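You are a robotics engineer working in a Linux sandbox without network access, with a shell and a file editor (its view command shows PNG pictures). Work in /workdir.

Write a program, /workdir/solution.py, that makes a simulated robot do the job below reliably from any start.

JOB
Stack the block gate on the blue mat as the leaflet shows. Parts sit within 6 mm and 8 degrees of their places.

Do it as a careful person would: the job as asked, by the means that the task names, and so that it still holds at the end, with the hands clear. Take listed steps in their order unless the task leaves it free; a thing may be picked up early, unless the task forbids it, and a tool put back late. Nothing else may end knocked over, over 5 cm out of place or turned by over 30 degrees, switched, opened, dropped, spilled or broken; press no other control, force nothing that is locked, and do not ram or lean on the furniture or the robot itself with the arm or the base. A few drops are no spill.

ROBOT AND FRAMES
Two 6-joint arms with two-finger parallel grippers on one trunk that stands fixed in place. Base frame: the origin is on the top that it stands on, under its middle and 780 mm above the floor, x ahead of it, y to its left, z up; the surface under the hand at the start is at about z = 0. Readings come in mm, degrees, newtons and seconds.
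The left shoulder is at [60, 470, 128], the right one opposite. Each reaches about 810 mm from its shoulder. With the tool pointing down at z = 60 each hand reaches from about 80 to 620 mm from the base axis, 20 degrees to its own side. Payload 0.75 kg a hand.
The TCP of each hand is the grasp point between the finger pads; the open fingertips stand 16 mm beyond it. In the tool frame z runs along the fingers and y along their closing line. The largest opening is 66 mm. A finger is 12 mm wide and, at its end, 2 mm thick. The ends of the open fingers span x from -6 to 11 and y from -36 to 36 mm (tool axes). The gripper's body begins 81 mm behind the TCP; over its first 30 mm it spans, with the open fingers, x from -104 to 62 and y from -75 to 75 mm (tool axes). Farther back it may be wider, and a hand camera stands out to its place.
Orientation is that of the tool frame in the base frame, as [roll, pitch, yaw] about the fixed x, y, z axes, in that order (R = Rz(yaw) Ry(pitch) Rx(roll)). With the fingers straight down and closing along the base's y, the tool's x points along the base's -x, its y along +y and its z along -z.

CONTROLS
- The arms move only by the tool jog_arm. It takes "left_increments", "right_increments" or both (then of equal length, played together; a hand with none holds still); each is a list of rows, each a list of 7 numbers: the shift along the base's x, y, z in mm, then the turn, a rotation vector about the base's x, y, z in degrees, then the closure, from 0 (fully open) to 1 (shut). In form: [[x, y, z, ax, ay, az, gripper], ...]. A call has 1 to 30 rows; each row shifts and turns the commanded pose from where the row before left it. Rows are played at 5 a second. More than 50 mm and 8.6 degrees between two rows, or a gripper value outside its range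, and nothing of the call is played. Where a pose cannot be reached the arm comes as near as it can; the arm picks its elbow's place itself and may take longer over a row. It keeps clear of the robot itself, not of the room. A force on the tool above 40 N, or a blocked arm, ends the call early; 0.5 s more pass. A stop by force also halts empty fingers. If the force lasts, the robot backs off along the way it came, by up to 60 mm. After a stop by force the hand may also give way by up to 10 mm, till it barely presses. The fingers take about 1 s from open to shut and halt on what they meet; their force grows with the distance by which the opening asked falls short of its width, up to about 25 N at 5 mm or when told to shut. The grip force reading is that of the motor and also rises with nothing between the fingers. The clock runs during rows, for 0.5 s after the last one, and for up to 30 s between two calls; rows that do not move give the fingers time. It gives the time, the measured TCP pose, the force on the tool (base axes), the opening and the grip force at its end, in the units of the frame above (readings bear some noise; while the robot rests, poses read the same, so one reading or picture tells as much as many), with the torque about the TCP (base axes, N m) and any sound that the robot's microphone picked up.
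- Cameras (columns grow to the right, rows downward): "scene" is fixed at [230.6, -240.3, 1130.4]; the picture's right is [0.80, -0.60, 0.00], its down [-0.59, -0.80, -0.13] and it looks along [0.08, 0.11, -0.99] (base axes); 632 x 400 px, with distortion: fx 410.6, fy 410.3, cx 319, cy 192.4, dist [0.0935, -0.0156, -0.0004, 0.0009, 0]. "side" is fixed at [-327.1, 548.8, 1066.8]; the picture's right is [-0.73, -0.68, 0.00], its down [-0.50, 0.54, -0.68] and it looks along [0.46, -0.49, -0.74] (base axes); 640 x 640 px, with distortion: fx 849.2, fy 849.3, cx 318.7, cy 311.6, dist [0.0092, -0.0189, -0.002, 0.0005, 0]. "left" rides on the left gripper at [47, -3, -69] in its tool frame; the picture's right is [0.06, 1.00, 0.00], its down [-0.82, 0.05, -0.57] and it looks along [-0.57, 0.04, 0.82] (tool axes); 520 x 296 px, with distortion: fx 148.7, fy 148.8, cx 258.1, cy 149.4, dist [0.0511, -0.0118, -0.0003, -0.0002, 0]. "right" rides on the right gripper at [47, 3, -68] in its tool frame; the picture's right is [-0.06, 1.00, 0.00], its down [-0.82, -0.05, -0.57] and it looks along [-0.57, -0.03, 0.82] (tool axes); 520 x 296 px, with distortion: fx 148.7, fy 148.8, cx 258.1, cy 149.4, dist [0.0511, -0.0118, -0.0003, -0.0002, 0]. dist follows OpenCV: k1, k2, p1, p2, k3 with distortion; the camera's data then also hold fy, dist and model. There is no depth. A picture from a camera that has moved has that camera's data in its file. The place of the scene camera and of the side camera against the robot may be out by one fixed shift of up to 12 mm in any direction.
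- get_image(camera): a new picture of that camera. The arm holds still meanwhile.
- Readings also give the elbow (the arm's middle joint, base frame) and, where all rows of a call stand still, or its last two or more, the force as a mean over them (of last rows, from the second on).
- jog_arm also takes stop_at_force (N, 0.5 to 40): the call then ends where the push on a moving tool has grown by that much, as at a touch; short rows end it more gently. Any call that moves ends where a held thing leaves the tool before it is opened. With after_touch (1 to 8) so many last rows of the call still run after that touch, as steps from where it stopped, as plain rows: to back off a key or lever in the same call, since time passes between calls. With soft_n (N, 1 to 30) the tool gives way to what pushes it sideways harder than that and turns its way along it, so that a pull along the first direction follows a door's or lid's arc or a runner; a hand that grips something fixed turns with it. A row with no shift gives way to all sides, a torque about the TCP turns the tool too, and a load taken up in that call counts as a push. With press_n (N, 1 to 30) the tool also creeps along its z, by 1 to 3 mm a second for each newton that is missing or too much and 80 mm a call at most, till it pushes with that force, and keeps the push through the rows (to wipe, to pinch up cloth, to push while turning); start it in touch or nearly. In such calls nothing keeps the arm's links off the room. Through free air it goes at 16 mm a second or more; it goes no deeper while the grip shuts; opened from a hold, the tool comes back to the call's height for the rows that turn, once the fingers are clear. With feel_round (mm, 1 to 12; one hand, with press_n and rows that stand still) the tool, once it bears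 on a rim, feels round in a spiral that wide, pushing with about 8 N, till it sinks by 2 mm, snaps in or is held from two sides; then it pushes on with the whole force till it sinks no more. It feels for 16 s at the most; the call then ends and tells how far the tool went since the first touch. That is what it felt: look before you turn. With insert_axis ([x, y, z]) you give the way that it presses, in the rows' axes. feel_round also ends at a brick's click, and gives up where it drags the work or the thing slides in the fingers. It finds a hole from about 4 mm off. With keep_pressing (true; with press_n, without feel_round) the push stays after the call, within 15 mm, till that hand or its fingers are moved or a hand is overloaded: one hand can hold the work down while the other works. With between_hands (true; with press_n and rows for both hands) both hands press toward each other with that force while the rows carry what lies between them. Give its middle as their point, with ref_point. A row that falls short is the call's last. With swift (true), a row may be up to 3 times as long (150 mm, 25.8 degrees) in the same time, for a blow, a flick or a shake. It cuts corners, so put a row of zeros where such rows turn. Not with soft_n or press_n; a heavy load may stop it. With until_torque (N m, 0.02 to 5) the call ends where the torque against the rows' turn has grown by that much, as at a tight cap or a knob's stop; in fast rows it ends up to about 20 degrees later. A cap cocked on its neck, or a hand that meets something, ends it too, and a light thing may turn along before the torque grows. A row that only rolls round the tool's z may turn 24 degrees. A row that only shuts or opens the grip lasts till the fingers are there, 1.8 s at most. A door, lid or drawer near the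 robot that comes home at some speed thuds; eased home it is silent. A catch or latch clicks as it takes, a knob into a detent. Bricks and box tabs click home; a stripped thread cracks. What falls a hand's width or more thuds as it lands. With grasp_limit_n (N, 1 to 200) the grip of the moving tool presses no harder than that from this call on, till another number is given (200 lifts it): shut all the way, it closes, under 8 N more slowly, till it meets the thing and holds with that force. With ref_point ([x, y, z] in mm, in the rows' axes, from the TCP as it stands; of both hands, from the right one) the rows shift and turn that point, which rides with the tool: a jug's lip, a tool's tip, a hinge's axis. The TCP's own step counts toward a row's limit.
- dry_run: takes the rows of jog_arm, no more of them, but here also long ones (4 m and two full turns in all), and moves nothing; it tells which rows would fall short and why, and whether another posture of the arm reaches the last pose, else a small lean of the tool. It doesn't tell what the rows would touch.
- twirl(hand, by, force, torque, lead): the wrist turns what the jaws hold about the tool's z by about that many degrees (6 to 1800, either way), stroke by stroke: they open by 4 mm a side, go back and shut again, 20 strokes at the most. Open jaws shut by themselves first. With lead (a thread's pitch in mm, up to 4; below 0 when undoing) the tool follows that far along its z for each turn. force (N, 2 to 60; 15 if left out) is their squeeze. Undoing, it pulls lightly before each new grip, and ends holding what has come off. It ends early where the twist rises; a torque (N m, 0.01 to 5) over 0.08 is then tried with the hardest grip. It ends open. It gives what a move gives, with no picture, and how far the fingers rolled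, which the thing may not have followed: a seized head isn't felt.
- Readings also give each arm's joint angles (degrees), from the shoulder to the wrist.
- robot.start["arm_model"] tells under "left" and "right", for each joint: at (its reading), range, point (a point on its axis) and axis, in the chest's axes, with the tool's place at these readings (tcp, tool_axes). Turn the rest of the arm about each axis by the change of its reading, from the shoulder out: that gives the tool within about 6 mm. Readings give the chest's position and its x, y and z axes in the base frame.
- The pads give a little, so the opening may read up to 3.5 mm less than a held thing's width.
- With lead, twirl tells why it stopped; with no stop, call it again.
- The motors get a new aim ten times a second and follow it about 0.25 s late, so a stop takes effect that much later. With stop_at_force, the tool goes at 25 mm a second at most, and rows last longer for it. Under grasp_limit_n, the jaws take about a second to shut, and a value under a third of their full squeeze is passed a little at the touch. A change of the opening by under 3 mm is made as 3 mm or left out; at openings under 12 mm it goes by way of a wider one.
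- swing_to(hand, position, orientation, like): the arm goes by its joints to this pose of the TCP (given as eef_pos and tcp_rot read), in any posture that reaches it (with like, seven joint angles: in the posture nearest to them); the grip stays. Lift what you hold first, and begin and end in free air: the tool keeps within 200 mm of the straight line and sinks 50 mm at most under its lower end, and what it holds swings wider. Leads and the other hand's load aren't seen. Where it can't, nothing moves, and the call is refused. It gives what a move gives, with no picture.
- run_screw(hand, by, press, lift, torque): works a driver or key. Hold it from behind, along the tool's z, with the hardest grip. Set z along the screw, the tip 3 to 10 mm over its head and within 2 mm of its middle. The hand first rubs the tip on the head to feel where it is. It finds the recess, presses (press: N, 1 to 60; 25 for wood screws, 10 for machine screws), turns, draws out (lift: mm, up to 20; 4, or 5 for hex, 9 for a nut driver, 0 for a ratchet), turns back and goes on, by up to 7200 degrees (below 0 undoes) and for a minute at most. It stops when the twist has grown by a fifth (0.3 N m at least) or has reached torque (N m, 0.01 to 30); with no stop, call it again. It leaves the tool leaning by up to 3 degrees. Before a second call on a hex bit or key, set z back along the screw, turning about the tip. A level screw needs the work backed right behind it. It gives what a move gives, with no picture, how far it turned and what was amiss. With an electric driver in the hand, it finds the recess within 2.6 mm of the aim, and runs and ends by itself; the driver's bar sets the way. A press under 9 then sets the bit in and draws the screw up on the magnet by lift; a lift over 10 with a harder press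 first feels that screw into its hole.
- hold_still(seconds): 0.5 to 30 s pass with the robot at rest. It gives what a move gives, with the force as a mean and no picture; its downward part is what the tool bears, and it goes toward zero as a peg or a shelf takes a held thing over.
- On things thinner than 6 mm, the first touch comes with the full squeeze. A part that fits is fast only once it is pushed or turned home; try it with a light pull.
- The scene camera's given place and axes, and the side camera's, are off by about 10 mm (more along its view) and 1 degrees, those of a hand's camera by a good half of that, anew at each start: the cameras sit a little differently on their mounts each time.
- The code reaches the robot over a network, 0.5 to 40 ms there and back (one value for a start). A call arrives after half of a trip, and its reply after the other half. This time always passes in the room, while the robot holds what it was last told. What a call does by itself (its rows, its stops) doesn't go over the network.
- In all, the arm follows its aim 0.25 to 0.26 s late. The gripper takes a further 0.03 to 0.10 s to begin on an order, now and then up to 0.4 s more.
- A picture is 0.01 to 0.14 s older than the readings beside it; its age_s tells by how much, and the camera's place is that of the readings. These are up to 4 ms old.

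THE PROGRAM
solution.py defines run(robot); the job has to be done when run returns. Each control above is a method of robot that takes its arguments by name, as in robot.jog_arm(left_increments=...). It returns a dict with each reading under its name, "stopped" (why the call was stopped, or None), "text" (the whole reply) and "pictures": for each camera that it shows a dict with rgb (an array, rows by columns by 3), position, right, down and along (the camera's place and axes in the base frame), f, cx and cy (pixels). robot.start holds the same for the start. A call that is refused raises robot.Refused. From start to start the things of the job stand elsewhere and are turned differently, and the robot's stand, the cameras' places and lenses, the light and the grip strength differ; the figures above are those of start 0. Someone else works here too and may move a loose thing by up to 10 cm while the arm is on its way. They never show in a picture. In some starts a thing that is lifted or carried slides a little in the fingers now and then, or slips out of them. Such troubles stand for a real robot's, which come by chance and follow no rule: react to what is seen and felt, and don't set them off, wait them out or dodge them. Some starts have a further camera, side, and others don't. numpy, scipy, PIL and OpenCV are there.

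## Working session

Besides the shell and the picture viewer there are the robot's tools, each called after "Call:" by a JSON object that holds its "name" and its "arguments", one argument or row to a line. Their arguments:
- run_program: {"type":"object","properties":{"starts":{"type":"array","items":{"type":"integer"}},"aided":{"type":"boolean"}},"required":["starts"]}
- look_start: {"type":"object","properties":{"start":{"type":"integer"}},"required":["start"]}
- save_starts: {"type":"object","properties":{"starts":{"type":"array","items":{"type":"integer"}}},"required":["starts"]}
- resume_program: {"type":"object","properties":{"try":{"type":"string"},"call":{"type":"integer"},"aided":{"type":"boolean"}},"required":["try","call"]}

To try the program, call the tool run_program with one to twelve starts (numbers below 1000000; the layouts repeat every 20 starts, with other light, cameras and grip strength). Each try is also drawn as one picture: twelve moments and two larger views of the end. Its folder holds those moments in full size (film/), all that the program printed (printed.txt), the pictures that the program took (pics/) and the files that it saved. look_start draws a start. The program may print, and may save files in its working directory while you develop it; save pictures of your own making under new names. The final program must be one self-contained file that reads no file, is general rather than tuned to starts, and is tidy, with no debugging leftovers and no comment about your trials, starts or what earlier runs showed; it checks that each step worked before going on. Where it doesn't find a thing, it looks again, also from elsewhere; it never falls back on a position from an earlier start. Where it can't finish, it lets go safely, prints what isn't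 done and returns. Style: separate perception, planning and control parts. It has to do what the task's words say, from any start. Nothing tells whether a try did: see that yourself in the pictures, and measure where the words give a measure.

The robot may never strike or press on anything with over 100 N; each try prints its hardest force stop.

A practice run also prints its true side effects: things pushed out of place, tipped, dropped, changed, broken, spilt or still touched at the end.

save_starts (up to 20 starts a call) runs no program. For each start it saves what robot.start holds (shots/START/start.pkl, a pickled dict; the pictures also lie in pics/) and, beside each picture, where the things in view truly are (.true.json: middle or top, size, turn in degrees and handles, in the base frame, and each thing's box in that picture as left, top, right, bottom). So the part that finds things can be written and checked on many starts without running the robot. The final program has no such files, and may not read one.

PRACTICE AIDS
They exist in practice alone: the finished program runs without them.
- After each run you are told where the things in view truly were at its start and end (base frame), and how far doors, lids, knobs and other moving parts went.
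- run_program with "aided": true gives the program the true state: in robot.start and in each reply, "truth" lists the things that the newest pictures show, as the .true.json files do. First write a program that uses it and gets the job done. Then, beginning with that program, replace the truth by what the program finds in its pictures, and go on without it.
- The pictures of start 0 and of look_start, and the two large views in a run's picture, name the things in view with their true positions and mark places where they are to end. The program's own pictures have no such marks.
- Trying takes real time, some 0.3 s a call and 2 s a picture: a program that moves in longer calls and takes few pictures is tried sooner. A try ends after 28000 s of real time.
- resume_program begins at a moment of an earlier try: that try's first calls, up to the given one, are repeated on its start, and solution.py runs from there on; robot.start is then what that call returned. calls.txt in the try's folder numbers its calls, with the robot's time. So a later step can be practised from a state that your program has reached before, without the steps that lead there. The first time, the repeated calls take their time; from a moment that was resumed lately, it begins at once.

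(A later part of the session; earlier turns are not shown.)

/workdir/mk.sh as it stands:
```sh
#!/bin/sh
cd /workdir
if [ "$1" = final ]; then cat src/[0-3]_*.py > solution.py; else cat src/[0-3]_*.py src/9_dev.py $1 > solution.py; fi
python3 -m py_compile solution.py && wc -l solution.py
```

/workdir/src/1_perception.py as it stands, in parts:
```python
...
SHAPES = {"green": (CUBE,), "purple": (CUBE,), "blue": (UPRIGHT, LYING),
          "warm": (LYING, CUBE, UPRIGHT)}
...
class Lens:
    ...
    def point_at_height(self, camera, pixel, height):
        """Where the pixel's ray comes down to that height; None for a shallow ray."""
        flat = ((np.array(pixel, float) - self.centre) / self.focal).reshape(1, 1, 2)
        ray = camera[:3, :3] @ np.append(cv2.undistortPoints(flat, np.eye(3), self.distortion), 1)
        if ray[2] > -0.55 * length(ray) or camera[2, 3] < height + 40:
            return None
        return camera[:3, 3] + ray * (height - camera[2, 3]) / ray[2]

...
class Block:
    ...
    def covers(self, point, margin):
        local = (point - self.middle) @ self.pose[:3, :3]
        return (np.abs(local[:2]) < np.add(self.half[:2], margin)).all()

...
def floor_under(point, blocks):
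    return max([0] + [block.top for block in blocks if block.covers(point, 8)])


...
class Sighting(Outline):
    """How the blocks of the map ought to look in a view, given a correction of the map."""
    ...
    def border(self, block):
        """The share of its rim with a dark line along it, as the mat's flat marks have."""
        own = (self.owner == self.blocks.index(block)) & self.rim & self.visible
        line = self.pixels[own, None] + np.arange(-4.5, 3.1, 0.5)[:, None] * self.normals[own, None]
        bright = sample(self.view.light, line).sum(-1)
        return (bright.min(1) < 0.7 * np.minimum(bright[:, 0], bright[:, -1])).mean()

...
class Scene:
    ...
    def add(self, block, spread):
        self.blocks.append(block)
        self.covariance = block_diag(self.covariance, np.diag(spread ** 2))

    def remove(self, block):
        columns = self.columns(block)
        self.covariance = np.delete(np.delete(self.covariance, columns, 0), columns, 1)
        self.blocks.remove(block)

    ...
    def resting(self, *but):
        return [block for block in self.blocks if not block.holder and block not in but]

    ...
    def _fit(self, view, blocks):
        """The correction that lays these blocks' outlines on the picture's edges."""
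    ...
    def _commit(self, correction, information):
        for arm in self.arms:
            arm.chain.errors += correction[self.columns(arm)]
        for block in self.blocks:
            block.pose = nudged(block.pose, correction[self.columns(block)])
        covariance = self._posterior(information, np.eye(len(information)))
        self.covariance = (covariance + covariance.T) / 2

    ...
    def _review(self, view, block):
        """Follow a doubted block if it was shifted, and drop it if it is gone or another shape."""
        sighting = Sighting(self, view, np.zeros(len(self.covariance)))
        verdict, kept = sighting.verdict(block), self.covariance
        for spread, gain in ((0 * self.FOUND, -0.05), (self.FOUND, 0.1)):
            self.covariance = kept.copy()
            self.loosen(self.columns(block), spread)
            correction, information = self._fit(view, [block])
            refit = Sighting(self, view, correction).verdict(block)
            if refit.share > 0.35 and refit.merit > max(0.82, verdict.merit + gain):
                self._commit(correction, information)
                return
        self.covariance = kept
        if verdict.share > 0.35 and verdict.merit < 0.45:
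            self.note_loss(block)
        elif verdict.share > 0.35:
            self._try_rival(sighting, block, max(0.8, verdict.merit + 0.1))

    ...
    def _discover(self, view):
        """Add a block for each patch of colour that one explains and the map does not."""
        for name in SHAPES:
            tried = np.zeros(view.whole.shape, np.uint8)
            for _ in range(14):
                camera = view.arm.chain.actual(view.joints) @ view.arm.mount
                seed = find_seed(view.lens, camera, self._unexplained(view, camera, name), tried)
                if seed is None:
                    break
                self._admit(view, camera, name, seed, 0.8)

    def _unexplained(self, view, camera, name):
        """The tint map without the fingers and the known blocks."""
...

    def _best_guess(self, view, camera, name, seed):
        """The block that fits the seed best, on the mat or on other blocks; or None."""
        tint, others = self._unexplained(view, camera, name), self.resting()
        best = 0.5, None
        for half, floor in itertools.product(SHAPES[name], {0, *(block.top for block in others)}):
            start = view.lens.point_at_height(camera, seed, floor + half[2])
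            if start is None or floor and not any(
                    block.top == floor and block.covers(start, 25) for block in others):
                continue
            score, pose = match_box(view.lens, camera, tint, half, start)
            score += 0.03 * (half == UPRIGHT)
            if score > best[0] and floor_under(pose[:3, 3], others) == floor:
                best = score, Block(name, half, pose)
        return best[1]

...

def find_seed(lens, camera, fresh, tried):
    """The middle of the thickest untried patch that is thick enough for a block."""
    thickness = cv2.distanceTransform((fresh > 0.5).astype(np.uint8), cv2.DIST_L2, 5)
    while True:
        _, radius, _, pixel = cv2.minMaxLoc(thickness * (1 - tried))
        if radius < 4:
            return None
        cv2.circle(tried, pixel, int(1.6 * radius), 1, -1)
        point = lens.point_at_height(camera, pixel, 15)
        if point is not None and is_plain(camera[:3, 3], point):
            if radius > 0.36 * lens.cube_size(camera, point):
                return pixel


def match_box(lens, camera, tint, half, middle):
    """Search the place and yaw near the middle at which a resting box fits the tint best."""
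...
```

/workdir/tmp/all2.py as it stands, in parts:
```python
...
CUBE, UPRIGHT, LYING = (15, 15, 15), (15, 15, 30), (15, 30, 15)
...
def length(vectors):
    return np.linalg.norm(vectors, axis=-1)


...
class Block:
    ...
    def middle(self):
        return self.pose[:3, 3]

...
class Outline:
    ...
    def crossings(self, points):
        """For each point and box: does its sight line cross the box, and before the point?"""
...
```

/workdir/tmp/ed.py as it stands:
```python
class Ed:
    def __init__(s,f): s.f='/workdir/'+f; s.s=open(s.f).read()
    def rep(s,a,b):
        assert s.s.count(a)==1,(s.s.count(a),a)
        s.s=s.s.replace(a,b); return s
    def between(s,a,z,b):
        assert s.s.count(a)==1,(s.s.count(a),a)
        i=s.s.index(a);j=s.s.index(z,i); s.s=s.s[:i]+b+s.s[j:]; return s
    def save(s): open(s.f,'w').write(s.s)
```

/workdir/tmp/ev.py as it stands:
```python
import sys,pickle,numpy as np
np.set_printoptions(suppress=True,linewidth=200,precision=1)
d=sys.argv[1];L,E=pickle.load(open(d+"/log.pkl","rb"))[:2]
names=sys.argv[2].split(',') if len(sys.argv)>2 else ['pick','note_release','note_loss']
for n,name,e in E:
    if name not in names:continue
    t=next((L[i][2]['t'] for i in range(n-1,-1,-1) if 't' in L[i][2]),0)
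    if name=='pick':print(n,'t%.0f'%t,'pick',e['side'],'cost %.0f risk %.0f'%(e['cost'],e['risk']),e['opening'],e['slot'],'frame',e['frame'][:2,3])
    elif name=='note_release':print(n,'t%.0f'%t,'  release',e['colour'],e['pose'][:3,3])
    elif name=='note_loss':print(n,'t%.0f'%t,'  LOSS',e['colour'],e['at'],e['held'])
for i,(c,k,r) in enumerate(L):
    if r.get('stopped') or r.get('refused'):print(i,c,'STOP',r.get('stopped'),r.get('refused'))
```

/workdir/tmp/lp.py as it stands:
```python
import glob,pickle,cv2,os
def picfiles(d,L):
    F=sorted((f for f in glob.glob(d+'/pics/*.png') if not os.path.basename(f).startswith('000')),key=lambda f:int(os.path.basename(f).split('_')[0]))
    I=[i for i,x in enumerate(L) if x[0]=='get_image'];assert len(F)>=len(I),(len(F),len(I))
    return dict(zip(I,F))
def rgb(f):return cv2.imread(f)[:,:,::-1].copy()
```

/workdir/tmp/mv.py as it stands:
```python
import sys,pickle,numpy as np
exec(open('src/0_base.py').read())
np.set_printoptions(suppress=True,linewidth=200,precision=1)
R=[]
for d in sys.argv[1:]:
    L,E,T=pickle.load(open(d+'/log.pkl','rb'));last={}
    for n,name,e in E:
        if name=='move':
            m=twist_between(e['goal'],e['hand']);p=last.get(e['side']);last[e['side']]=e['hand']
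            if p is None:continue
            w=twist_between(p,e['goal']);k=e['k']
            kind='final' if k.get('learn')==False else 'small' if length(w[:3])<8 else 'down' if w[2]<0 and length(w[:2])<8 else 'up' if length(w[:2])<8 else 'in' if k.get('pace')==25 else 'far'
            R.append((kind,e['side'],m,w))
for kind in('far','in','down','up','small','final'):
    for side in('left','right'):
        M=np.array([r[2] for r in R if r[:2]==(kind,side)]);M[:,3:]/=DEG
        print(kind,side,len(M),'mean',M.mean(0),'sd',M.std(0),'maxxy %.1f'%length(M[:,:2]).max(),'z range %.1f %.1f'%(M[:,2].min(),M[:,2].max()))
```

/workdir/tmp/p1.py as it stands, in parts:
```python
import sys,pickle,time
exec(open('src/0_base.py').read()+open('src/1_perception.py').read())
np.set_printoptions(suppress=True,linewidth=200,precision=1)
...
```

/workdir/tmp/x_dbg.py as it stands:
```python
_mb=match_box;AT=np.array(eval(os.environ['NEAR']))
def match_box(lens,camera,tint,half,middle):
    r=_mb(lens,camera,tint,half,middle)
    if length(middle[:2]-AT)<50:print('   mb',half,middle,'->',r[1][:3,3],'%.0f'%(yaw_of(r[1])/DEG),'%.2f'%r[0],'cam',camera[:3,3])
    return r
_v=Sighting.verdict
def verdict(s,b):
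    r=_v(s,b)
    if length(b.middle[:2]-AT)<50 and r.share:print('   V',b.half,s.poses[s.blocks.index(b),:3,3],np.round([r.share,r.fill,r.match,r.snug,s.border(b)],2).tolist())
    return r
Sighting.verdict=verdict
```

View /workdir/tmp/a.png

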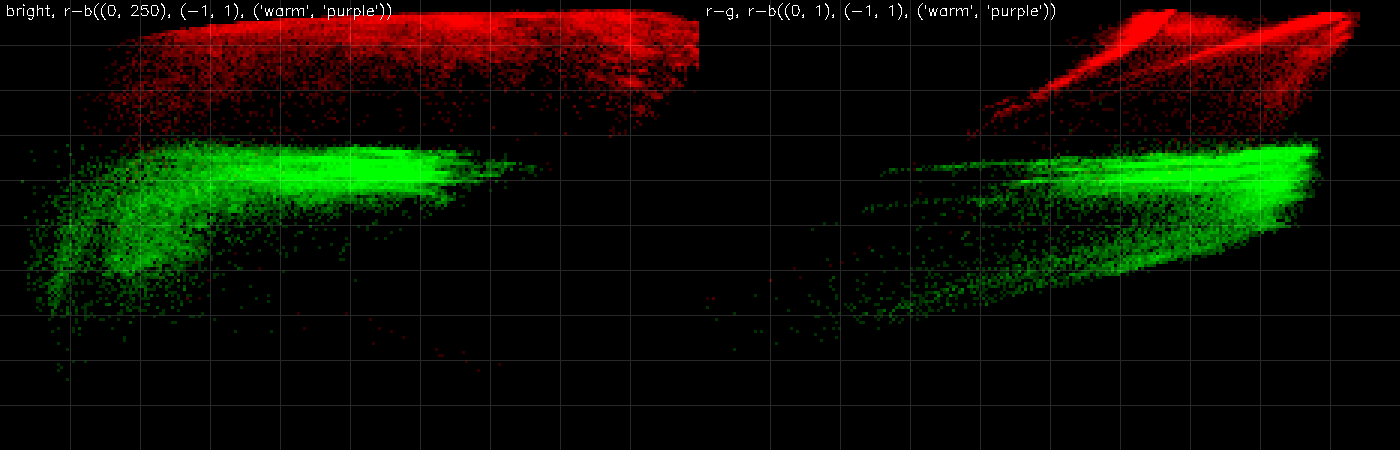

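```bash
cd /workdir; export OMP_NUM_THREADS=1 OPENBLAS_NUM_THREADS=1; python3 - <<'E'
import sys;sys.path.insert(0,'tmp')
from ed import Ed
e=Ed('src/1_perception.py')
e.between('''    def _best_guess(self''','''def find_seed(''','''    def _guesses(self, view, camera, name, seed):
        """The few blocks that fit the seed best, on the mat or on other blocks."""
        tint, others, rated = self._unexplained(view, camera, name), self.resting(), []
        for half, floor in itertools.product(SHAPES[name], {0, *(block.top for block in others)}):
            start = view.lens.point_at_height(camera, seed, floor + half[2])
            if start is None or floor and not any(
                    block.top == floor and block.covers(start, 25) for block in others):
                continue
            score, pose = match_box(view.lens, camera, tint, half, start)
            if score > 0.45 and floor_under(pose[:3, 3], others) == floor:
                rated.append((score, Block(name, half, pose)))
        return [block for _, block in sorted(rated, key=lambda pair: -pair[0])[:3]]

    def _admit(self, view, camera, name, seed, least_merit):
        """Add the block that the picture bears out best at the seed, if any; tell if so."""
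        fits = []
        for block in self._guesses(view, camera, name, seed):
            self.add(block, self.FOUND)
            fit = self._fit(view, [block])
            sighting = Sighting(self, view, fit[0])
            verdict = sighting.verdict(block)
            if (verdict.share > (0.6 if len(SHAPES[name]) == 1 else 0.82) and verdict.fill > 0.85
                    and verdict.merit > least_merit and sighting.border(block) < 0.8):
                fits.append((verdict.merit + 0.02 * (block.half != CUBE), block, fit))
            self.remove(block)
        if fits:
            _, block, fit = max(fits, key=lambda option: option[0])
            self.add(block, self.FOUND)
            self._commit(*fit)
        return bool(fits)


''').rep("self._admit(view, camera, name, seed, 0.8)","self._admit(view, camera, name, seed, 0.77)").rep("max(0.8, verdict.merit + 0.1)","max(0.77, verdict.merit + 0.1)")
e.save()
E
time python3 tmp/p1.py 6 1 3 11 12 15 | cut -c1-180; python3 tmp/rp.py runs/007_* | grep -v '^  '; ./mk.sh
```

```text
6  l+3 r+5 l+3 r+2 l r+1 l r+1 l r+1 l+2 r l r l r l r l r l-1 r l r l r l r
  scale% -0.1 -0.2  n 17 mean [-3.59  0.79 -0.28] sd [1.74 0.56 0.46] missing [('orange block', [600.0, -448.0, 15.0])]
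1  l+4 r+6 l r+1 l+1 r l+1 r+1 l r+1 l+1 r+1 l r l r l r l r+1-1 l r l r l r l r
  scale% -0.1 -0.2  n 17 mean [-4.05 -4.86 -0.08] sd [1.15 0.49 0.39] missing [('orange block', [600.0, -448.0, 15.0])]
3  l+5 r+5 l+2 r+2 l r l r+2 l-1 r l+1 r l r+1 l r l r+1 l r+1-1 l r l r l r l r
  scale% 0.1 -0.1  n 18 mean [-2.78 -2.18  0.06] sd [0.93 0.76 0.51] missing []
11  l+5 r+4 l+1 r+1 l+1-1 r+1 l r+1 l r+1 l r+2 l r l r+1 l r l r l r l r l r l r
  scale% 1.2 -0.7000000000000001  n 17 mean [-5.1  -0.38 -0.03] sd [2.59 4.82 0.46] missing [('orange block', [600.0, -448.0, 15.0])]
12  l+6 r+5 l+2-1 r+2 l r+1 l r l-1 r l+1 r+1 l r+1 l r l r l r l r l r l r l r
  scale% -0.4 -0.3  n 17 mean [-5.09  1.05 -0.33] sd [2.19 0.77 0.38] missing [('orange block', [600.0, -448.0, 15.0])]
15  l+6 r+5 l+1 r+2 l r l r+1 l r+1 l-1 r+1 l r l+1 r l r l r l r l r l r l r
  scale% 0.2 -0.0  n 17 mean [-3.51 -1.    0.11] sd [0.62 0.42 0.33] missing [('orange block', [600.0, -448.0, 15.0])]
runs/007_start0 
runs/007_start1 12:-o[427,219,15] 16:-o[424,233,15]
runs/007_start12 192:+b[560,-130,30]
runs/007_start6 16:-o[434,235,15] 47:-o[302,-169,15] 47:+o[302,-153,15] 337:+o[418,233,30] 345:-o[418,233,30]
rms [3.26, 28.99, 0.53, 0.71] max [ 23.6 213.    1.3   4.3]
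1601 solution.py
real	1m8.190s
user	1m8.612s
sys	0m1.404s
```

```bash
cd /workdir; export OMP_NUM_THREADS=1 OPENBLAS_NUM_THREADS=1; NEAR='(260,-386)' X="$(cat tmp/x_dbg.py)" python3 tmp/p1.py 11 | grep -v ' 45\. \| 60\. ' | head -24
```

```text
   mb (15, 30, 15) [ 253.1  -383.44   15.  ] -> [ 258.13 -386.28   15.  ] 34 0.60 cam [ 269.92 -378.87  177.57]
   mb (15, 15, 15) [ 253.1  -383.44   15.  ] -> [ 249.7  -374.96   15.  ] 29 0.82 cam [ 269.92 -378.87  177.57]
   mb (15, 15, 30) [ 254.65 -383.02   30.  ] -> [ 253.2  -379.82   30.  ] 29 0.64 cam [ 269.92 -378.87  177.57]
   V (15, 15, 15) [ 249.81 -374.64   15.  ] [1.0, 1.0, 0.75, 0.75, 0.5]
   V (15, 15, 30) [ 253.06 -379.75   30.  ] [0.75, 1.0, 0.62, 0.63, 0.4]
   V (15, 30, 15) [ 257.99 -387.26   15.  ] [0.57, 1.0, 1.0, 1.0, 0.74]
   mb (15, 30, 15) [ 290.5  -369.72   15.  ] -> [ 291.69 -361.75   15.  ] -5 0.45 cam [ 269.88 -378.89  177.52]
   mb (15, 15, 15) [ 290.5  -369.72   15.  ] -> [ 292.11 -364.52   15.  ] 5 0.56 cam [ 269.88 -378.89  177.52]
   mb (15, 15, 30) [ 288.6  -370.56   30.  ] -> [ 292.56 -364.22   30.  ] 10 0.56 cam [ 269.88 -378.89  177.52]
   V (15, 15, 30) [ 291.57 -362.88   30.  ] [1.0, 0.71, 0.4, 0.4, 0.35]
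   V (15, 15, 15) [ 291.38 -362.72   15.  ] [1.0, 0.95, 0.37, 0.47, 0.35]
   V (15, 30, 15) [ 291.41 -362.7    15.  ] [1.0, 0.6, 0.42, 0.45, 0.5]
   mb (15, 30, 15) [ 290.26 -352.06   15.  ] -> [ 291.98 -360.26   15.  ] 0 0.51 cam [ 269.88 -378.89  177.52]
   mb (15, 15, 15) [ 290.26 -352.06   15.  ] -> [ 293.27 -363.06   15.  ] 0 0.57 cam [ 269.88 -378.89  177.52]
   mb (15, 15, 30) [ 288.38 -354.54   30.  ] -> [ 291.63 -363.68   30.  ] 5 0.57 cam [ 269.88 -378.89  177.52]
   V (15, 15, 15) [ 291.39 -362.72   15.  ] [1.0, 0.96, 0.38, 0.43, 0.35]
   V (15, 15, 30) [ 291.53 -362.88   30.  ] [1.0, 0.71, 0.4, 0.4, 0.35]
   V (15, 30, 15) [ 291.53 -362.69   15.  ] [1.0, 0.59, 0.4, 0.43, 0.5]
   V (15, 15, 15) [ 249.82 -374.6    15.  ] [1.0, 1.0, 0.75, 0.75, 0.5]
   V (15, 15, 15) [ 249.82 -374.6    15.  ] [1.0, 1.0, 0.75, 0.75, 0.5]
   V (15, 15, 15) [ 250.   -374.38   15.  ] [1.0, 1.0, 0.75, 0.75, 0.65]
   mb (15, 30, 15) [ 265.95 -402.17   15.  ] -> [ 254.26 -407.76   15.  ] 119 0.50 cam [ 245.43 -391.85  178.76]
   mb (15, 15, 15) [ 265.95 -402.17   15.  ] -> [ 266.59 -400.71   15.  ] 34 0.99 cam [ 245.43 -391.85  178.76]
   mb (15, 15, 30) [ 264.07 -401.22   30.  ] -> [ 261.38 -403.1    30.  ] 29 0.47 cam [ 245.43 -391.85  178.76]
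```

```bash
cd /workdir; export OMP_NUM_THREADS=1 OPENBLAS_NUM_THREADS=1; cat > tmp/x_dbg2.py <<'E'
_v=Sighting.verdict
def verdict(s,b):
    r=_v(s,b)
    if length(b.middle[:2]-(258,-387))<8 and b.half==LYING and r.share:
        o=(s.owner==s.blocks.index(b))&s.rim;print(o.sum(),s.visible[o].sum(),s.exposed[o].sum(),s.stark[o].sum(),s.pixels[o].min(0),s.pixels[o].max(0))
        c,h=s.crossings(s.points);print([(x.tint,x.half,x.middle,c[o,k].sum(),h[o,k].sum()) for k,x in enumerate(s.blocks) if c[o,k].any()]);raise SystemExit
    return r
Sighting.verdict=verdict
E
X="$(cat tmp/x_dbg2.py)" python3 tmp/p1.py 11
```

```text
40 23 25 40 [227.61 -56.93] [299.82  66.32]
[]
```

```bash
cd /workdir; export OMP_NUM_THREADS=1 OPENBLAS_NUM_THREADS=1; python3 - <<'E'
import sys;sys.path.insert(0,'tmp')
from ed import Ed
e=Ed('src/1_perception.py')
e.between('''        fits = []
        for block in self._guesses''','''def find_seed(''','''        best, winner = least_merit, None
        for block in self._guesses(view, camera, name, seed):
            self.add(block, self.FOUND)
            fit = self._fit(view, [block])
            sighting = Sighting(self, view, fit[0])
            verdict = sighting.verdict(block)
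            if verdict.share > 0.4 and verdict.fill > 0.85 and verdict.merit > best:
                whole = verdict.share > (0.6 if len(SHAPES[name]) == 1 else 0.82)
                best = verdict.merit
                winner = (block, fit) if whole and sighting.border(block) < 0.8 else None
            self.remove(block)
        if winner:
            self.add(winner[0], self.FOUND)
            self._commit(*winner[1])
        return bool(winner)


''')
e.save()
E
python3 tmp/p1.py 11 12 | cut -c1-180; ./mk.sh
```

```text
11  l+5 r+4 l r+1 l+1 r+1 l r+1 l r l r+2 l r+1 l r+1 l r l r l r l r l r l r
  scale% -0.3 -0.5  n 17 mean [-4.6  -0.1  -0.02] sd [1.13 1.05 0.38] missing [('orange block', [600.0, -448.0, 15.0])]
12  l+6 r+5 l+2-1 r+2 l r+1 l r l-1 r l+1 r+1 l r+1 l r l r l r l r l r l r l r
  scale% -0.4 -0.3  n 17 mean [-5.09  1.05 -0.33] sd [2.19 0.77 0.38] missing [('orange block', [600.0, -448.0, 15.0])]
1601 solution.py
```

Call:
{"name": "run_program", "arguments": {
  "starts": [2,3,4,5,7,8,9,10],
  "aided": true
}}

```text
start 2: the program ran to its end; ended at 394 s after 300 calls; force stops 0; side effects: none; picture: runs/008_start2/film.png
truly, at the start (base frame, mm): green block middle [304.0, 3.0, 15.0], turned 175.0 degrees; purple block middle [551.0, -301.0, 15.0], turned 157.0 degrees; purple block middle [415.0, -237.0, 15.0], turned 175.0 degrees; green block middle [349.0, 185.0, 15.0], turned 160.0 degrees; green block middle [505.0, -374.0, 15.0], turned 155.0 degrees; long blue block middle [562.0, -198.0, 30.0], turned -171.0 degrees; long blue block middle [343.0, 282.0, 30.0], turned -169.0 degrees; long blue block middle [490.0, -160.0, 30.0], turned -132.0 degrees; long red block middle [362.0, -340.0, 15.0],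 turned 157.0 degrees; long red block middle [249.0, -357.0, 15.0], turned -178.0 degrees; green block middle [268.0, 227.0, 15.0], turned 179.0 degrees; purple block middle [268.0, 183.0, 15.0], turned -179.0 degrees; purple block middle [254.0, 319.0, 15.0], turned 172.0 degrees; green block middle [174.0, 161.0, 15.0], turned -157.0 degrees; round peg middle [415.0, 235.0, 30.0], turned 180.0 degrees; round peg middle [415.0, 300.0, 30.0], turned 180.0 degrees
truly, at the end (base frame, mm): green block middle [304.0, 3.0, 15.0], turned 175.0 degrees; purple block middle [301.0, -45.0, 135.0], turned -96.0 degrees; purple block middle [300.0, -44.0, 15.0], turned -95.0 degrees; green block middle [311.0, 82.0, 15.0], turned 85.0 degrees; green block middle [296.0, -77.0, 15.0], turned -95.0 degrees; long blue block middle [300.0, -44.0, 60.0], turned -95.0 degrees; long blue block middle [309.0, 49.0, 60.0], turned 85.0 degrees; long blue block middle [305.0, 2.0, 60.0], turned -96.0 degrees; long red block middle [308.0, 35.0, 105.0], turned 174.0 degrees; long red block middle [302.0, -30.0, 105.0], turned 175.0 degrees; green block middle [304.0, 4.0, 135.0], turned 175.0 degrees; purple block middle [309.0, 48.0, 15.0], turned 174.0 degrees; purple block middle [309.0, 48.0, 135.0], turned 84.0 degrees; green block middle [305.0, 2.0, 165.0], turned -95.0 degrees; block scale tare button middle [199.0, 415.0, 19.0], slid to -0.0 (shut 0.0, open 2.0); round peg middle [415.0, 300.0, 30.0], turned 180.0 degrees
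truly, parts that move: block scale tare button slides from 0 (shut) to 2 (open) mm: -0 at the start, -0 to -0 on the way, -0 at the end
The gate is stacked.

start 3: the program ran to its end; ended at 405 s after 313 calls; force stops 0; side effects: none; picture: runs/008_start3/film.png
truly, at the start (base frame, mm): green block middle [277.0, 16.0, 15.0], turned 169.0 degrees; purple block middle [434.0, -328.0, 15.0], turned 170.0 degrees; purple block middle [467.0, -261.0, 15.0], turned 165.0 degrees; green block middle [280.0, 311.0, 15.0], turned -179.0 degrees; green block middle [513.0, -365.0, 15.0], turned -155.0 degrees; long blue block middle [585.0, -256.0, 30.0], turned -150.0 degrees; long blue block middle [321.0, 239.0, 30.0], turned 174.0 degrees; long blue block middle [379.0, -105.0, 30.0], turned -155.0 degrees; long red block middle [301.0, -435.0, 15.0], turned -148.0 degrees; long red block middle [372.0, -336.0, 15.0], turned -155.0 degrees; green block middle [263.0, 243.0, 15.0], turned 174.0 degrees; purple block middle [259.0, 199.0, 15.0], turned 176.0 degrees; purple block middle [205.0, 320.0, 15.0], turned 171.0 degrees; green block middle [190.0, 231.0, 15.0], turned -161.0 degrees; long orange block middle [301.0, -152.0, 15.0], turned -179.0 degrees; round peg middle [415.0, 235.0, 30.0], turned 180.0 degrees
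truly, at the end (base frame, mm): green block middle [277.0, 16.0, 15.0], turned 169.0 degrees; purple block middle [268.0, -30.0, 135.0], turned -101.0 degrees; purple block middle [269.0, -30.0, 15.0], turned -101.0 degrees; green block middle [277.0, 16.0, 165.0], turned 169.0 degrees; green block middle [261.0, -61.0, 15.0], turned -11.0 degrees; long blue block middle [268.0, -29.0, 60.0], turned -101.0 degrees; long blue block middle [286.0, 61.0, 60.0], turned 79.0 degrees; long blue block middle [277.0, 16.0, 60.0], turned -101.0 degrees; long red block middle [271.0, -17.0, 105.0], turned -11.0 degrees; long red block middle [284.0, 47.0, 105.0], turned -11.0 degrees; green block middle [278.0, 15.0, 135.0], turned 169.0 degrees; purple block middle [286.0, 61.0, 15.0], turned 169.0 degrees; purple block middle [286.0, 61.0, 135.0], turned 169.0 degrees; green block middle [293.0, 94.0, 15.0], turned 169.0 degrees; block scale tare button middle [199.0, 415.0, 19.0], slid to -0.0 (shut 0.0, open 2.0); round peg middle [415.0, 300.0, 30.0], turned 180.0 degrees
truly, parts that move: block scale tare button slides from 0 (shut) to 2 (open) mm: -0 at the start, -0 to -0 on the way, -0 at the end
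The gate is stacked.

start 4: the program ran to its end; ended at 395 s after 314 calls; force stops 0; side effects: none; picture: runs/008_start4/film.png
truly, at the start (base frame, mm): green block middle [293.0, 13.0, 15.0], turned 173.0 degrees; purple block middle [457.0, -283.0, 15.0], turned -178.0 degrees; purple block middle [367.0, -230.0, 15.0], turned 172.0 degrees; green block middle [314.0, 184.0, 15.0], turned 173.0 degrees; green block middle [504.0, -317.0, 15.0], turned -178.0 degrees; long blue block middle [502.0, -167.0, 30.0], turned 151.0 degrees; long blue block middle [350.0, 298.0, 30.0], turned -166.0 degrees; long blue block middle [369.0, -114.0, 30.0], turned -149.0 degrees; long red block middle [405.0, -351.0, 15.0], turned 159.0 degrees; long red block middle [236.0, -270.0, 15.0], turned 175.0 degrees; green block middle [265.0, 239.0, 15.0], turned 177.0 degrees; purple block middle [264.0, 195.0, 15.0], turned 179.0 degrees; purple block middle [286.0, 300.0, 15.0], turned -169.0 degrees; green block middle [196.0, 264.0, 15.0], turned 170.0 degrees; long orange block middle [301.0, -152.0, 15.0], turned -179.0 degrees; round peg middle [415.0, 235.0, 30.0], turned 180.0 degrees
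truly, at the end (base frame, mm): green block middle [294.0, 14.0, 15.0], turned 173.0 degrees; purple block middle [288.0, -33.0, 135.0], turned -98.0 degrees; purple block middle [287.0, -32.0, 15.0], turned -99.0 degrees; green block middle [304.0, 91.0, 15.0], turned 83.0 degrees; green block middle [284.0, -65.0, 15.0], turned -98.0 degrees; long blue block middle [287.0, -32.0, 60.0], turned 172.0 degrees; long blue block middle [299.0, 59.0, 60.0], turned 83.0 degrees; long blue block middle [294.0, 14.0, 60.0], turned -98.0 degrees; long red block middle [298.0, 43.0, 105.0], turned 173.0 degrees; long red block middle [289.0, -19.0, 105.0], turned 172.0 degrees; green block middle [293.0, 13.0, 135.0], turned 172.0 degrees; purple block middle [300.0, 59.0, 135.0], turned 173.0 degrees; purple block middle [300.0, 59.0, 15.0], turned 82.0 degrees; green block middle [294.0, 13.0, 165.0], turned 173.0 degrees; block scale tare button middle [199.0, 415.0, 19.0], slid to -0.0 (shut 0.0, open 2.0); round peg middle [415.0, 300.0, 30.0], turned 180.0 degrees
truly, parts that move: block scale tare button slides from 0 (shut) to 2 (open) mm: -0 at the start, -0 to -0 on the way, -0 at the end
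The gate is stacked.

start 5: the program ran to its end; ended at 394 s after 302 calls; force stops 0; side effects: none; picture: runs/008_start5/film.png
truly, at the start (base frame, mm): green block middle [265.0, -4.0, 15.0], turned -170.0 degrees; purple block middle [441.0, -174.0, 15.0], turned 171.0 degrees; purple block middle [312.0, -237.0, 15.0], turned 142.0 degrees; green block middle [268.0, 188.0, 15.0], turned 158.0 degrees; green block middle [504.0, -339.0, 15.0], turned -154.0 degrees; long blue block middle [568.0, -247.0, 30.0], turned 171.0 degrees; long blue block middle [342.0, 219.0, 30.0], turned 170.0 degrees; long blue block middle [365.0, -134.0, 30.0], turned 177.0 degrees; long red block middle [281.0, -365.0, 15.0], turned 179.0 degrees; long red block middle [369.0, -335.0, 15.0], turned 175.0 degrees; green block middle [169.0, 203.0, 15.0], turned -165.0 degrees; purple block middle [181.0, 160.0, 15.0], turned -163.0 degrees; purple block middle [277.0, 309.0, 15.0], turned 177.0 degrees; green block middle [199.0, 279.0, 15.0], turned 154.0 degrees; long orange block middle [301.0, -152.0, 15.0], turned -179.0 degrees; round peg middle [415.0, 235.0, 30.0], turned 180.0 degrees
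truly, at the end (base frame, mm): green block middle [265.0, -3.0, 15.0], turned -170.0 degrees; purple block middle [274.0, -49.0, 15.0], turned -79.0 degrees; purple block middle [274.0, -49.0, 135.0], turned -170.0 degrees; green block middle [252.0, 75.0, 15.0], turned 101.0 degrees; green block middle [280.0, -82.0, 15.0], turned -80.0 degrees; long blue block middle [274.0, -49.0, 60.0], turned -79.0 degrees; long blue block middle [256.0, 43.0, 60.0], turned 100.0 degrees; long blue block middle [265.0, -3.0, 60.0], turned -170.0 degrees; long red block middle [260.0, 28.0, 105.0], turned -170.0 degrees; long red block middle [271.0, -35.0, 105.0], turned -169.0 degrees; green block middle [265.0, -3.0, 165.0], turned -80.0 degrees; purple block middle [256.0, 42.0, 15.0], turned -169.0 degrees; purple block middle [256.0, 42.0, 135.0], turned 100.0 degrees; green block middle [265.0, -2.0, 135.0], turned -170.0 degrees; block scale tare button middle [199.0, 415.0, 19.0], slid to -0.0 (shut 0.0, open 2.0); round peg middle [415.0, 300.0, 30.0], turned 180.0 degrees
truly, parts that move: block scale tare button slides from 0 (shut) to 2 (open) mm: -0 at the start, -0 to -0 on the way, -0 at the end
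The gate is stacked.

start 7: the program ran to its end; ended at 382 s after 298 calls; force stops 0; side effects: none; picture: runs/008_start7/film.png
truly, at the start (base frame, mm): green block middle [324.0, 11.0, 15.0], turned 179.0 degrees; purple block middle [413.0, -184.0, 15.0], turned -155.0 degrees; purple block middle [404.0, -301.0, 15.0], turned -178.0 degrees; green block middle [274.0, 287.0, 15.0], turned -170.0 degrees; green block middle [480.0, -303.0, 15.0], turned 157.0 degrees; long blue block middle [505.0, -184.0, 30.0], turned 162.0 degrees; long blue block middle [361.0, 291.0, 30.0], turned -173.0 degrees; long blue block middle [353.0, -254.0, 30.0], turned -169.0 degrees; long red block middle [279.0, -372.0, 15.0], turned 178.0 degrees; long red block middle [398.0, -367.0, 15.0], turned 157.0 degrees; green block middle [272.0, 232.0, 15.0], turned -177.0 degrees; purple block middle [275.0, 188.0, 15.0], turned -175.0 degrees; purple block middle [187.0, 321.0, 15.0], turned -179.0 degrees; green block middle [193.0, 197.0, 15.0], turned -151.0 degrees; round peg middle [415.0, 300.0, 30.0], turned 180.0 degrees; round peg middle [415.0, 235.0, 30.0], turned 180.0 degrees
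truly, at the end (base frame, mm): green block middle [324.0, 11.0, 15.0], turned 179.0 degrees; purple block middle [323.0, -35.0, 15.0], turned 178.0 degrees; purple block middle [323.0, -35.0, 135.0], turned 178.0 degrees; green block middle [325.0, 11.0, 165.0], turned 178.0 degrees; green block middle [323.0, -69.0, 15.0], turned 179.0 degrees; long blue block middle [323.0, -36.0, 60.0], turned 178.0 degrees; long blue block middle [326.0, 58.0, 60.0], turned 89.0 degrees; long blue block middle [325.0, 11.0, 60.0], turned -92.0 degrees; long red block middle [323.0, -22.0, 105.0], turned 178.0 degrees; long red block middle [325.0, 41.0, 105.0], turned 179.0 degrees; green block middle [324.0, 10.0, 135.0], turned 178.0 degrees; purple block middle [326.0, 56.0, 15.0], turned 178.0 degrees; purple block middle [326.0, 56.0, 135.0], turned 178.0 degrees; green block middle [327.0, 90.0, 15.0], turned 178.0 degrees; block scale tare button middle [199.0, 415.0, 19.0], slid to -0.0 (shut 0.0, open 2.0); round peg middle [415.0, 300.0, 30.0], turned 180.0 degrees
truly, parts that move: block scale tare button slides from 0 (shut) to 2 (open) mm: -0 at the start, -0 to -0 on the way, -0 at the end
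The gate is stacked.

start 8: the program ran to its end; ended at 419 s after 317 calls; force stops 0; side effects: none; picture: runs/008_start8/film.png
truly, at the start (base frame, mm): green block middle [317.0, 17.0, 15.0], turned 175.0 degrees; purple block middle [552.0, -271.0, 15.0], turned -174.0 degrees; purple block middle [433.0, -243.0, 15.0], turned 161.0 degrees; green block middle [203.0, 175.0, 15.0], turned -144.0 degrees; green block middle [521.0, -394.0, 15.0], turned 161.0 degrees; long blue block middle [469.0, -125.0, 30.0], turned -144.0 degrees; long blue block middle [385.0, 177.0, 30.0], turned 170.0 degrees; long blue block middle [355.0, -145.0, 30.0], turned -165.0 degrees; long red block middle [266.0, -387.0, 15.0], turned 166.0 degrees; long red block middle [402.0, -325.0, 15.0], turned -149.0 degrees; green block middle [278.0, 241.0, 15.0], turned -180.0 degrees; purple block middle [278.0, 197.0, 15.0], turned -178.0 degrees; purple block middle [286.0, 291.0, 15.0], turned 177.0 degrees; green block middle [223.0, 297.0, 15.0], turned -157.0 degrees; round peg middle [415.0, 235.0, 30.0], turned 180.0 degrees; round peg middle [415.0, 300.0, 30.0], turned 180.0 degrees
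truly, at the end (base frame, mm): green block middle [317.0, 17.0, 15.0], turned 175.0 degrees; purple block middle [313.0, -29.0, 135.0], turned -95.0 degrees; purple block middle [313.0, -30.0, 15.0], turned -95.0 degrees; green block middle [324.0, 96.0, 15.0], turned 175.0 degrees; green block middle [311.0, -63.0, 15.0], turned 175.0 degrees; long blue block middle [318.0, 17.0, 60.0], turned -95.0 degrees; long blue block middle [321.0, 64.0, 60.0], turned 86.0 degrees; long blue block middle [313.0, -29.0, 60.0], turned 175.0 degrees; long red block middle [315.0, -15.0, 105.0], turned 175.0 degrees; long red block middle [320.0, 48.0, 105.0], turned -5.0 degrees; green block middle [318.0, 17.0, 135.0], turned 175.0 degrees; purple block middle [321.0, 63.0, 15.0], turned 175.0 degrees; purple block middle [322.0, 63.0, 135.0], turned 176.0 degrees; green block middle [318.0, 16.0, 165.0], turned 85.0 degrees; block scale tare button middle [199.0, 415.0, 19.0], slid to -0.0 (shut 0.0, open 2.0); round peg middle [415.0, 300.0, 30.0], turned 180.0 degrees
truly, parts that move: block scale tare button slides from 0 (shut) to 2 (open) mm: -0 at the start, -0 to -0 on the way, -0 at the end
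Trying again: the block is not where it was
Trying again: the block is not where it was
The gate is stacked.

start 9: the program ran to its end; ended at 532 s after 394 calls; force stops 0; side effects: none; picture: runs/008_start9/film.png
truly, at the start (base frame, mm): green block middle [298.0, 31.0, 15.0], turned 175.0 degrees; purple block middle [494.0, -216.0, 15.0], turned -156.0 degrees; purple block middle [481.0, -301.0, 15.0], turned 146.0 degrees; green block middle [342.0, 203.0, 15.0], turned 153.0 degrees; green block middle [436.0, -368.0, 15.0], turned 168.0 degrees; long blue block middle [557.0, -246.0, 30.0], turned 180.0 degrees; long blue block middle [311.0, 296.0, 30.0], turned 180.0 degrees; long blue block middle [424.0, -167.0, 30.0], turned -139.0 degrees; long red block middle [349.0, -355.0, 15.0], turned 170.0 degrees; long red block middle [277.0, -316.0, 15.0], turned -165.0 degrees; green block middle [259.0, 255.0, 15.0], turned -180.0 degrees; purple block middle [260.0, 210.0, 15.0], turned -178.0 degrees; purple block middle [255.0, 317.0, 15.0], turned -174.0 degrees; green block middle [164.0, 223.0, 15.0], turned -176.0 degrees; round peg middle [415.0, 235.0, 30.0], turned 180.0 degrees; round peg middle [415.0, 300.0, 30.0], turned 180.0 degrees
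truly, at the end (base frame, mm): green block middle [299.0, 31.0, 15.0], turned 175.0 degrees; purple block middle [294.0, -16.0, 135.0], turned -95.0 degrees; purple block middle [294.0, -15.0, 15.0], turned 175.0 degrees; green block middle [305.0, 109.0, 15.0], turned 85.0 degrees; green block middle [291.0, -49.0, 15.0], turned -95.0 degrees; long blue block middle [295.0, -16.0, 60.0], turned -95.0 degrees; long blue block middle [302.0, 77.0, 60.0], turned 86.0 degrees; long blue block middle [299.0, 31.0, 60.0], turned -95.0 degrees; long red block middle [296.0, -2.0, 105.0], turned 175.0 degrees; long red block middle [302.0, 62.0, 105.0], turned -4.0 degrees; green block middle [297.0, 30.0, 135.0], turned 175.0 degrees; purple block middle [302.0, 76.0, 15.0], turned 176.0 degrees; purple block middle [302.0, 77.0, 135.0], turned 175.0 degrees; green block middle [298.0, 30.0, 165.0], turned 85.0 degrees; block scale tare button middle [199.0, 415.0, 19.0], slid to -0.0 (shut 0.0, open 2.0); round peg middle [415.0, 300.0, 30.0], turned 180.0 degrees
truly, parts that move: block scale tare button slides from 0 (shut) to 2 (open) mm: -0 at the start, -0 to -0 on the way, -0 at the end; block box lid turns from 0 (shut) to 104 (open) degrees: -0 at the start, -0 to -0 on the way, -0 at the end; timer reset button slides from 0 (shut) to 3 (open) mm: -0 at the start, -0 to -0 on the way, -0 at the end; timer stop button slides from 0 (shut) to 3 (open) mm: -0 at the start, -0 to -0 on the way, -0 at the end; timer start button slides from 0 (shut) to 3 (open) mm: -0 at the start, -0 to -0 on the way, -0 at the end
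The gate is stacked.

start 10: the program ran to its end; ended at 399 s after 309 calls; force stops 0; side effects: none; picture: runs/008_start10/film.png
truly, at the start (base frame, mm): green block middle [333.0, 31.0, 15.0], turned -179.0 degrees; purple block middle [588.0, -345.0, 15.0], turned 178.0 degrees; purple block middle [497.0, -238.0, 15.0], turned 144.0 degrees; green block middle [330.0, 317.0, 15.0], turned -162.0 degrees; green block middle [485.0, -372.0, 15.0], turned -173.0 degrees; long blue block middle [599.0, -239.0, 30.0], turned 160.0 degrees; long blue block middle [356.0, 163.0, 30.0], turned -144.0 degrees; long blue block middle [398.0, -194.0, 30.0], turned -161.0 degrees; long red block middle [362.0, -333.0, 15.0], turned 155.0 degrees; long red block middle [244.0, -282.0, 15.0], turned -153.0 degrees; green block middle [271.0, 250.0, 15.0], turned -174.0 degrees; purple block middle [276.0, 206.0, 15.0], turned -172.0 degrees; purple block middle [163.0, 196.0, 15.0], turned -151.0 degrees; green block middle [200.0, 260.0, 15.0], turned -150.0 degrees; long orange block middle [301.0, -152.0, 15.0], turned -179.0 degrees; round peg middle [415.0, 235.0, 30.0], turned 180.0 degrees
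truly, at the end (base frame, mm): green block middle [333.0, 31.0, 15.0], turned -179.0 degrees; purple block middle [333.0, -16.0, 135.0], turned -89.0 degrees; purple block middle [333.0, -17.0, 15.0], turned -179.0 degrees; green block middle [332.0, 32.0, 135.0], turned -179.0 degrees; green block middle [335.0, -48.0, 15.0], turned -179.0 degrees; long blue block middle [334.0, -16.0, 60.0], turned -89.0 degrees; long blue block middle [332.0, 77.0, 60.0], turned -179.0 degrees; long blue block middle [333.0, 29.0, 60.0], turned -179.0 degrees; long red block middle [333.0, -3.0, 105.0], turned -179.0 degrees; long red block middle [333.0, 63.0, 105.0], turned 1.0 degrees; green block middle [332.0, 111.0, 15.0], turned -179.0 degrees; purple block middle [332.0, 77.0, 15.0], turned -180.0 degrees; purple block middle [331.0, 77.0, 135.0], turned 91.0 degrees; green block middle [332.0, 32.0, 165.0], turned -179.0 degrees; block scale tare button middle [199.0, 415.0, 19.0], slid to -0.0 (shut 0.0, open 2.0); round peg middle [415.0, 300.0, 30.0], turned 180.0 degrees
truly, parts that move: block scale tare button slides from 0 (shut) to 2 (open) mm: -0 at the start, -0 to -0 on the way, -0 at the end
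The gate is stacked.
```

```bash
cd /workdir; export OMP_NUM_THREADS=1 OPENBLAS_NUM_THREADS=1; cat runs/008_start8/printed.txt; tail -3 runs/008_start8/calls.txt; for s in 8 9; do python3 tmp/ev.py runs/008_start$s pick,note_loss | head -14 ; done;  python3 tmp/rp.py runs/008_*; python3 tmp/mv.py runs/008_*
```

```text
Trying again: the block is not where it was
Trying again: the block is not where it was
The gate is stacked.
315 416.0 s jog_arm
316 416.1 s get_image
317 419.4 s jog_arm
44 t57 pick left cost 2 risk 0 52 [ 0. 46. 15.] frame [313.8  16.4]
64 t82 pick right cost 14 risk 0 52 [  0. -46.  15.] frame [313.8  16.3]
84 t111 pick left cost -6 risk 0 52 [ 0. 78. 15.] frame [313.8  16.6]
104 t139 pick right cost 26 risk 8 52 [  0. -78.  15.] frame [313.7  16.6]
124 t166 pick left cost 3 risk 2 52 [ 0. 46. 60.] frame [313.6  16.7]
144 t194 pick right cost 23 risk 0 52 [ 0.  0. 60.] frame [313.7  16.7]
159 t212   LOSS blue [ 351.1 -144.8   30. ] False
164 t219   LOSS blue [ 350.8 -144.7   30. ] False
174 t232 pick right cost 11 risk 2 52 [  0. -46.  60.] frame [313.7  16.8]
193 t256 pick right cost 58 risk 0 52 [  0.  31. 105.] frame [313.7  16.8]
212 t282 pick right cost 39 risk 0 52 [  0. -31. 105.] frame [313.7  16.9]
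240 t316 pick left cost 28 risk 0 52 [  0.   0. 135.] frame [313.7  16.8]
259 t338 pick left cost 30 risk 9 43 [  0.  46. 135.] frame [313.7  16.8]
280 t364 pick right cost 26 risk 0 52 [  0. -46. 135.] frame [313.7  16.9]
19 t18   LOSS other [442.9 226.9  15. ] False
41 t51   LOSS other [422.3 233.3  15. ] False
115 t172   LOSS other [425.7 205.2  15. ] False
121 t179 pick left cost -2 risk 0 52 [ 0. 46. 15.] frame [302.2  30.7]
144 t207 pick right cost 20 risk 0 52 [  0. -46.  15.] frame [302.1  30.6]
164 t234 pick left cost -11 risk 0 52 [ 0. 78. 15.] frame [302.   30.7]
186 t262 pick right cost 14 risk 0 52 [  0. -78.  15.] frame [302.   30.7]
212 t296 pick left cost 3 risk 0 52 [ 0. 46. 60.] frame [302.   30.8]
232 t322 pick right cost 27 risk 0 52 [ 0.  0. 60.] frame [302.   30.8]
255 t349 pick right cost 24 risk 0 52 [  0. -46.  60.] frame [302.   30.7]
274 t376 pick right cost 66 risk 2 52 [  0.  31. 105.] frame [302.   30.7]
294 t404 pick right cost 37 risk 2 52 [  0. -31. 105.] frame [302.   30.7]
317 t433 pick left cost 22 risk 0 52 [  0.   0. 135.] frame [301.9  30.7]
336 t454 pick left cost 9 risk 0 52 [  0.  46. 135.] frame [301.9  30.7]
runs/008_start10 16:-o[431,241,15] 108:+o[302,-165,15]
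   L dx [ 1.  -0.   0.5  0.2  0.5  0.7] dy [ 0.  -0.6 -0.3 -0.2  0.3 -0.6] dz [-1.   0.  -0.2 -0.2 -1.1  0.8] yaw [ 1. -0.  0. -0.  0. -0.]
   R dx [ 0.7 -0.1  0.9  0.2  0.5  0.6  0.4] dy [0.5 0.3 0.7 0.2 0.8 0.5 1.1] dz [-0.9 -0.6 -0.9 -0.2  0.   0.4 -0.4] yaw [ 0.  0.  0.  0.  0.  0. -0.]
runs/008_start2 12:-o[437,223,15] 16:-o[434,234,15]
   L dx [-0.5 -0.1 -0.  -0.5 -0.7 -0.9] dy [-0.  -0.4  0.1 -0.3  0.4  0.3] dz [-1.2  0.2 -0.4 -0.6 -0.7 -0. ] yaw [ 0. -0. -0.  0.  1.  0.]
   R dx [-0.5 -1.4 -0.9 -1.2  0.1 -1.2 -0.9] dy [0.7 1.7 0.6 1.3 1.  1.1 1. ] dz [-1.2 -0.  -0.6 -0.2 -0.5 -0.5 -0.7] yaw [-0. -0. -0. -0. -0. -0.  1.]
runs/008_start3 162:+o[696,-453,15]
   L dx [ 0.5 -0.4 -0.  -0.  -0.1 -0.1] dy [-0.6 -0.5  0.4  0.8 -0.3  1.1] dz [-0.4  0.6 -0.  -0.2 -1.   0.1] yaw [ 0. -0. -0.  0.  0. -0.]
   R dx [-0.4  0.1 -0.3 -0.7  0.1  0.1 -0.5] dy [ 1.3  0.2  0.3 -0.   1.1  0.4  1. ] dz [-1.2  0.7 -0.5  0.1  0.9  0.6  0.1] yaw [ 0.  0.  0. -0.  0. -0.  0.]
runs/008_start4 
   L dx [-0.6 -0.3 -0.9  1.   0.2  0.5] dy [-0.5 -1.  -0.4  0.8  0.4  0.2] dz [-0.5  0.1  0.4  0.2 -0.4  0.1] yaw [ 1.  0. -0.  0.  0.  0.]
   R dx [ 0.  -0.5 -0.   0.7  0.2  1.2  0.7] dy [0.6 0.3 1.3 0.4 1.1 0.4 1.3] dz [-0.9  0.2 -0.6 -0.  -0.1 -0.3 -0.6] yaw [2. 1. 1. 1. 0. 1. 1.]
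runs/008_start5 12:-o[433,222,15] 16:-o[430,234,15]
   L dx [ 0.5 -0.6  0.8 -0.3 -0.1  0. ] dy [-1.6 -1.2 -1.1 -0.6  0.3  0.4] dz [-1.1 -0.4 -0.8 -0.7 -1.   0.4] yaw [-1. -1. -0.  0.  0. -0.]
   R dx [-0.2 -0.  -0.2 -0.4 -0.3 -0.1 -0.3] dy [ 0.   0.5 -0.2  1.4  1.   1.2  1.5] dz [-0.7 -0.  -0.7 -0.7 -0.2 -0.3 -0.6] yaw [-1.  0. -0. -1. -0. -1. -0.]
runs/008_start7 12:-o[435,224,15] 16:-o[431,235,15]
   L dx [ 0.  -0.4 -0.1 -0.4  0.  -0.5] dy [-0.4 -0.1 -0.6  0.7  0.4 -0.2] dz [-0.7 -0.4 -0.8 -0.  -0.7  0.3] yaw [1. 1. 0. 1. 1. 1.]
   R dx [-0.2 -0.6 -0.2  0.3 -0.3 -0.   0.4] dy [0.9 0.7 0.4 0.8 1.1 1.  0.6] dz [-0.2  0.2 -0.6 -1.4 -0.3 -0.4 -0.5] yaw [ 1.  0.  1.  1. -0.  1.  1.]
runs/008_start8 97:+o[698,-448,15]
   L dx [-0.3 -0.4  0.5 -0.5 -0.7 -0.3] dy [-0.2 -0.   0.5  0.6  1.2  1.4] dz [-0.8 -0.2 -0.4 -0.2 -0.8  0. ] yaw [ 0. -0. -1.  0. -1.  0.]
   R dx [ 0.8 -0.3 -0.2  0.2  0.4  0.3  0.3] dy [0.6 0.9 0.2 0.6 0.4 1.3 1.9] dz [-1.7  0.  -1.  -0.8  0.8  0.9 -0.6] yaw [ 0. -0.  0. -0.  0. -0.  0.]
runs/008_start9 12:-o[443,227,15] 29:-b[436,-163,15] 40:-o[421,231,15] 60:+o[425,203,15] 91:+o[303,-153,15] 103:+o[701,-450,15] 111:-o[277,-304,15] 111:+r[279,-316,15] 114:-o[425,203,15]
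   L dx [ 0.1 -0.4  0.1  1.4  0.9  1.2] dy [0.4 0.4 0.5 1.2 0.3 0.3] dz [ 0.1  0.7  0.5  0.4 -0.1  1.2] yaw [-1. -0. -1. -0.  0. -0.]
   R dx [ 0.2 -0.5 -0.5 -0.  -0.3  0.4  0.7] dy [1.3 0.8 1.  1.1 1.2 0.4 1.2] dz [-0.5 -0.2 -0.2  0.5  0.4  0.6 -0.2] yaw [-0.  0.  0.  0. -1. -0. -0.]
rms [0.54, 0.8, 0.62, 0.54] max [1.4 1.9 1.7 1.8]
far left 224 mean [-0.1  0.1 -0.1 -0.  -0.   0. ] sd [0.9 0.8 0.9 0.2 0.1 0.2] maxxy 3.5 z range -2.7 3.2
far right 239 mean [-0.2 -0.  -0.   0.  -0.   0. ] sd [0.9 1.  0.9 0.1 0.2 0.2] maxxy 3.7 z range -2.6 3.3
in left 48 mean [-0.2  0.1 -0.7  0.1  0.  -0. ] sd [0.6 0.8 0.8 0.2 0.1 0.2] maxxy 2.1 z range -3.4 1.0
in right 56 mean [-0.2 -0.1 -0.5  0.   0.   0. ] sd [0.7 0.9 0.6 0.2 0.1 0.2] maxxy 2.5 z range -2.5 0.6
down left 113 mean [ 0.2 -0.1  0.3 -0.  -0.  -0. ] sd [0.6 0.7 0.7 0.1 0.1 0.2] maxxy 2.2 z range -1.9 2.3
down right 144 mean [ 0.   0.1 -0.2 -0.  -0.   0. ] sd [0.7 0.7 0.9 0.1 0.2 0.2] maxxy 2.1 z range -3.7 2.1
up left 97 mean [ 0.2  0.  -0.1  0.   0.  -0. ] sd [0.6 0.6 0.7 0.2 0.1 0.2] maxxy 2.3 z range -1.8 1.8
up right 115 mean [ 0.2  0.   0.2  0.  -0.  -0. ] sd [0.8 0.6 1.2 0.1 0.2 0.2] maxxy 2.9 z range -1.9 3.4
small left 102 mean [-0.   0.1 -0.4  0.1  0.   0. ] sd [0.6 0.6 1.2 0.2 0.1 0.1] maxxy 2.3 z range -3.2 4.6
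small right 127 mean [-0.1 -0.1 -0.4 -0.1 -0.   0. ] sd [0.6 0.8 1.1 0.2 0.1 0.1] maxxy 2.8 z range -3.8 2.4
final left 59 mean [ 0.2 -0.1  0.9 -0.1 -0.  -0. ] sd [0.5 0.5 0.7 0.1 0.1 0.1] maxxy 1.5 z range -0.3 2.7
final right 74 mean [ 0.1  0.3  1.   0.1 -0.1  0. ] sd [0.5 0.7 0.7 0.2 0.1 0.1] maxxy 2.8 z range -0.4 3.6
```

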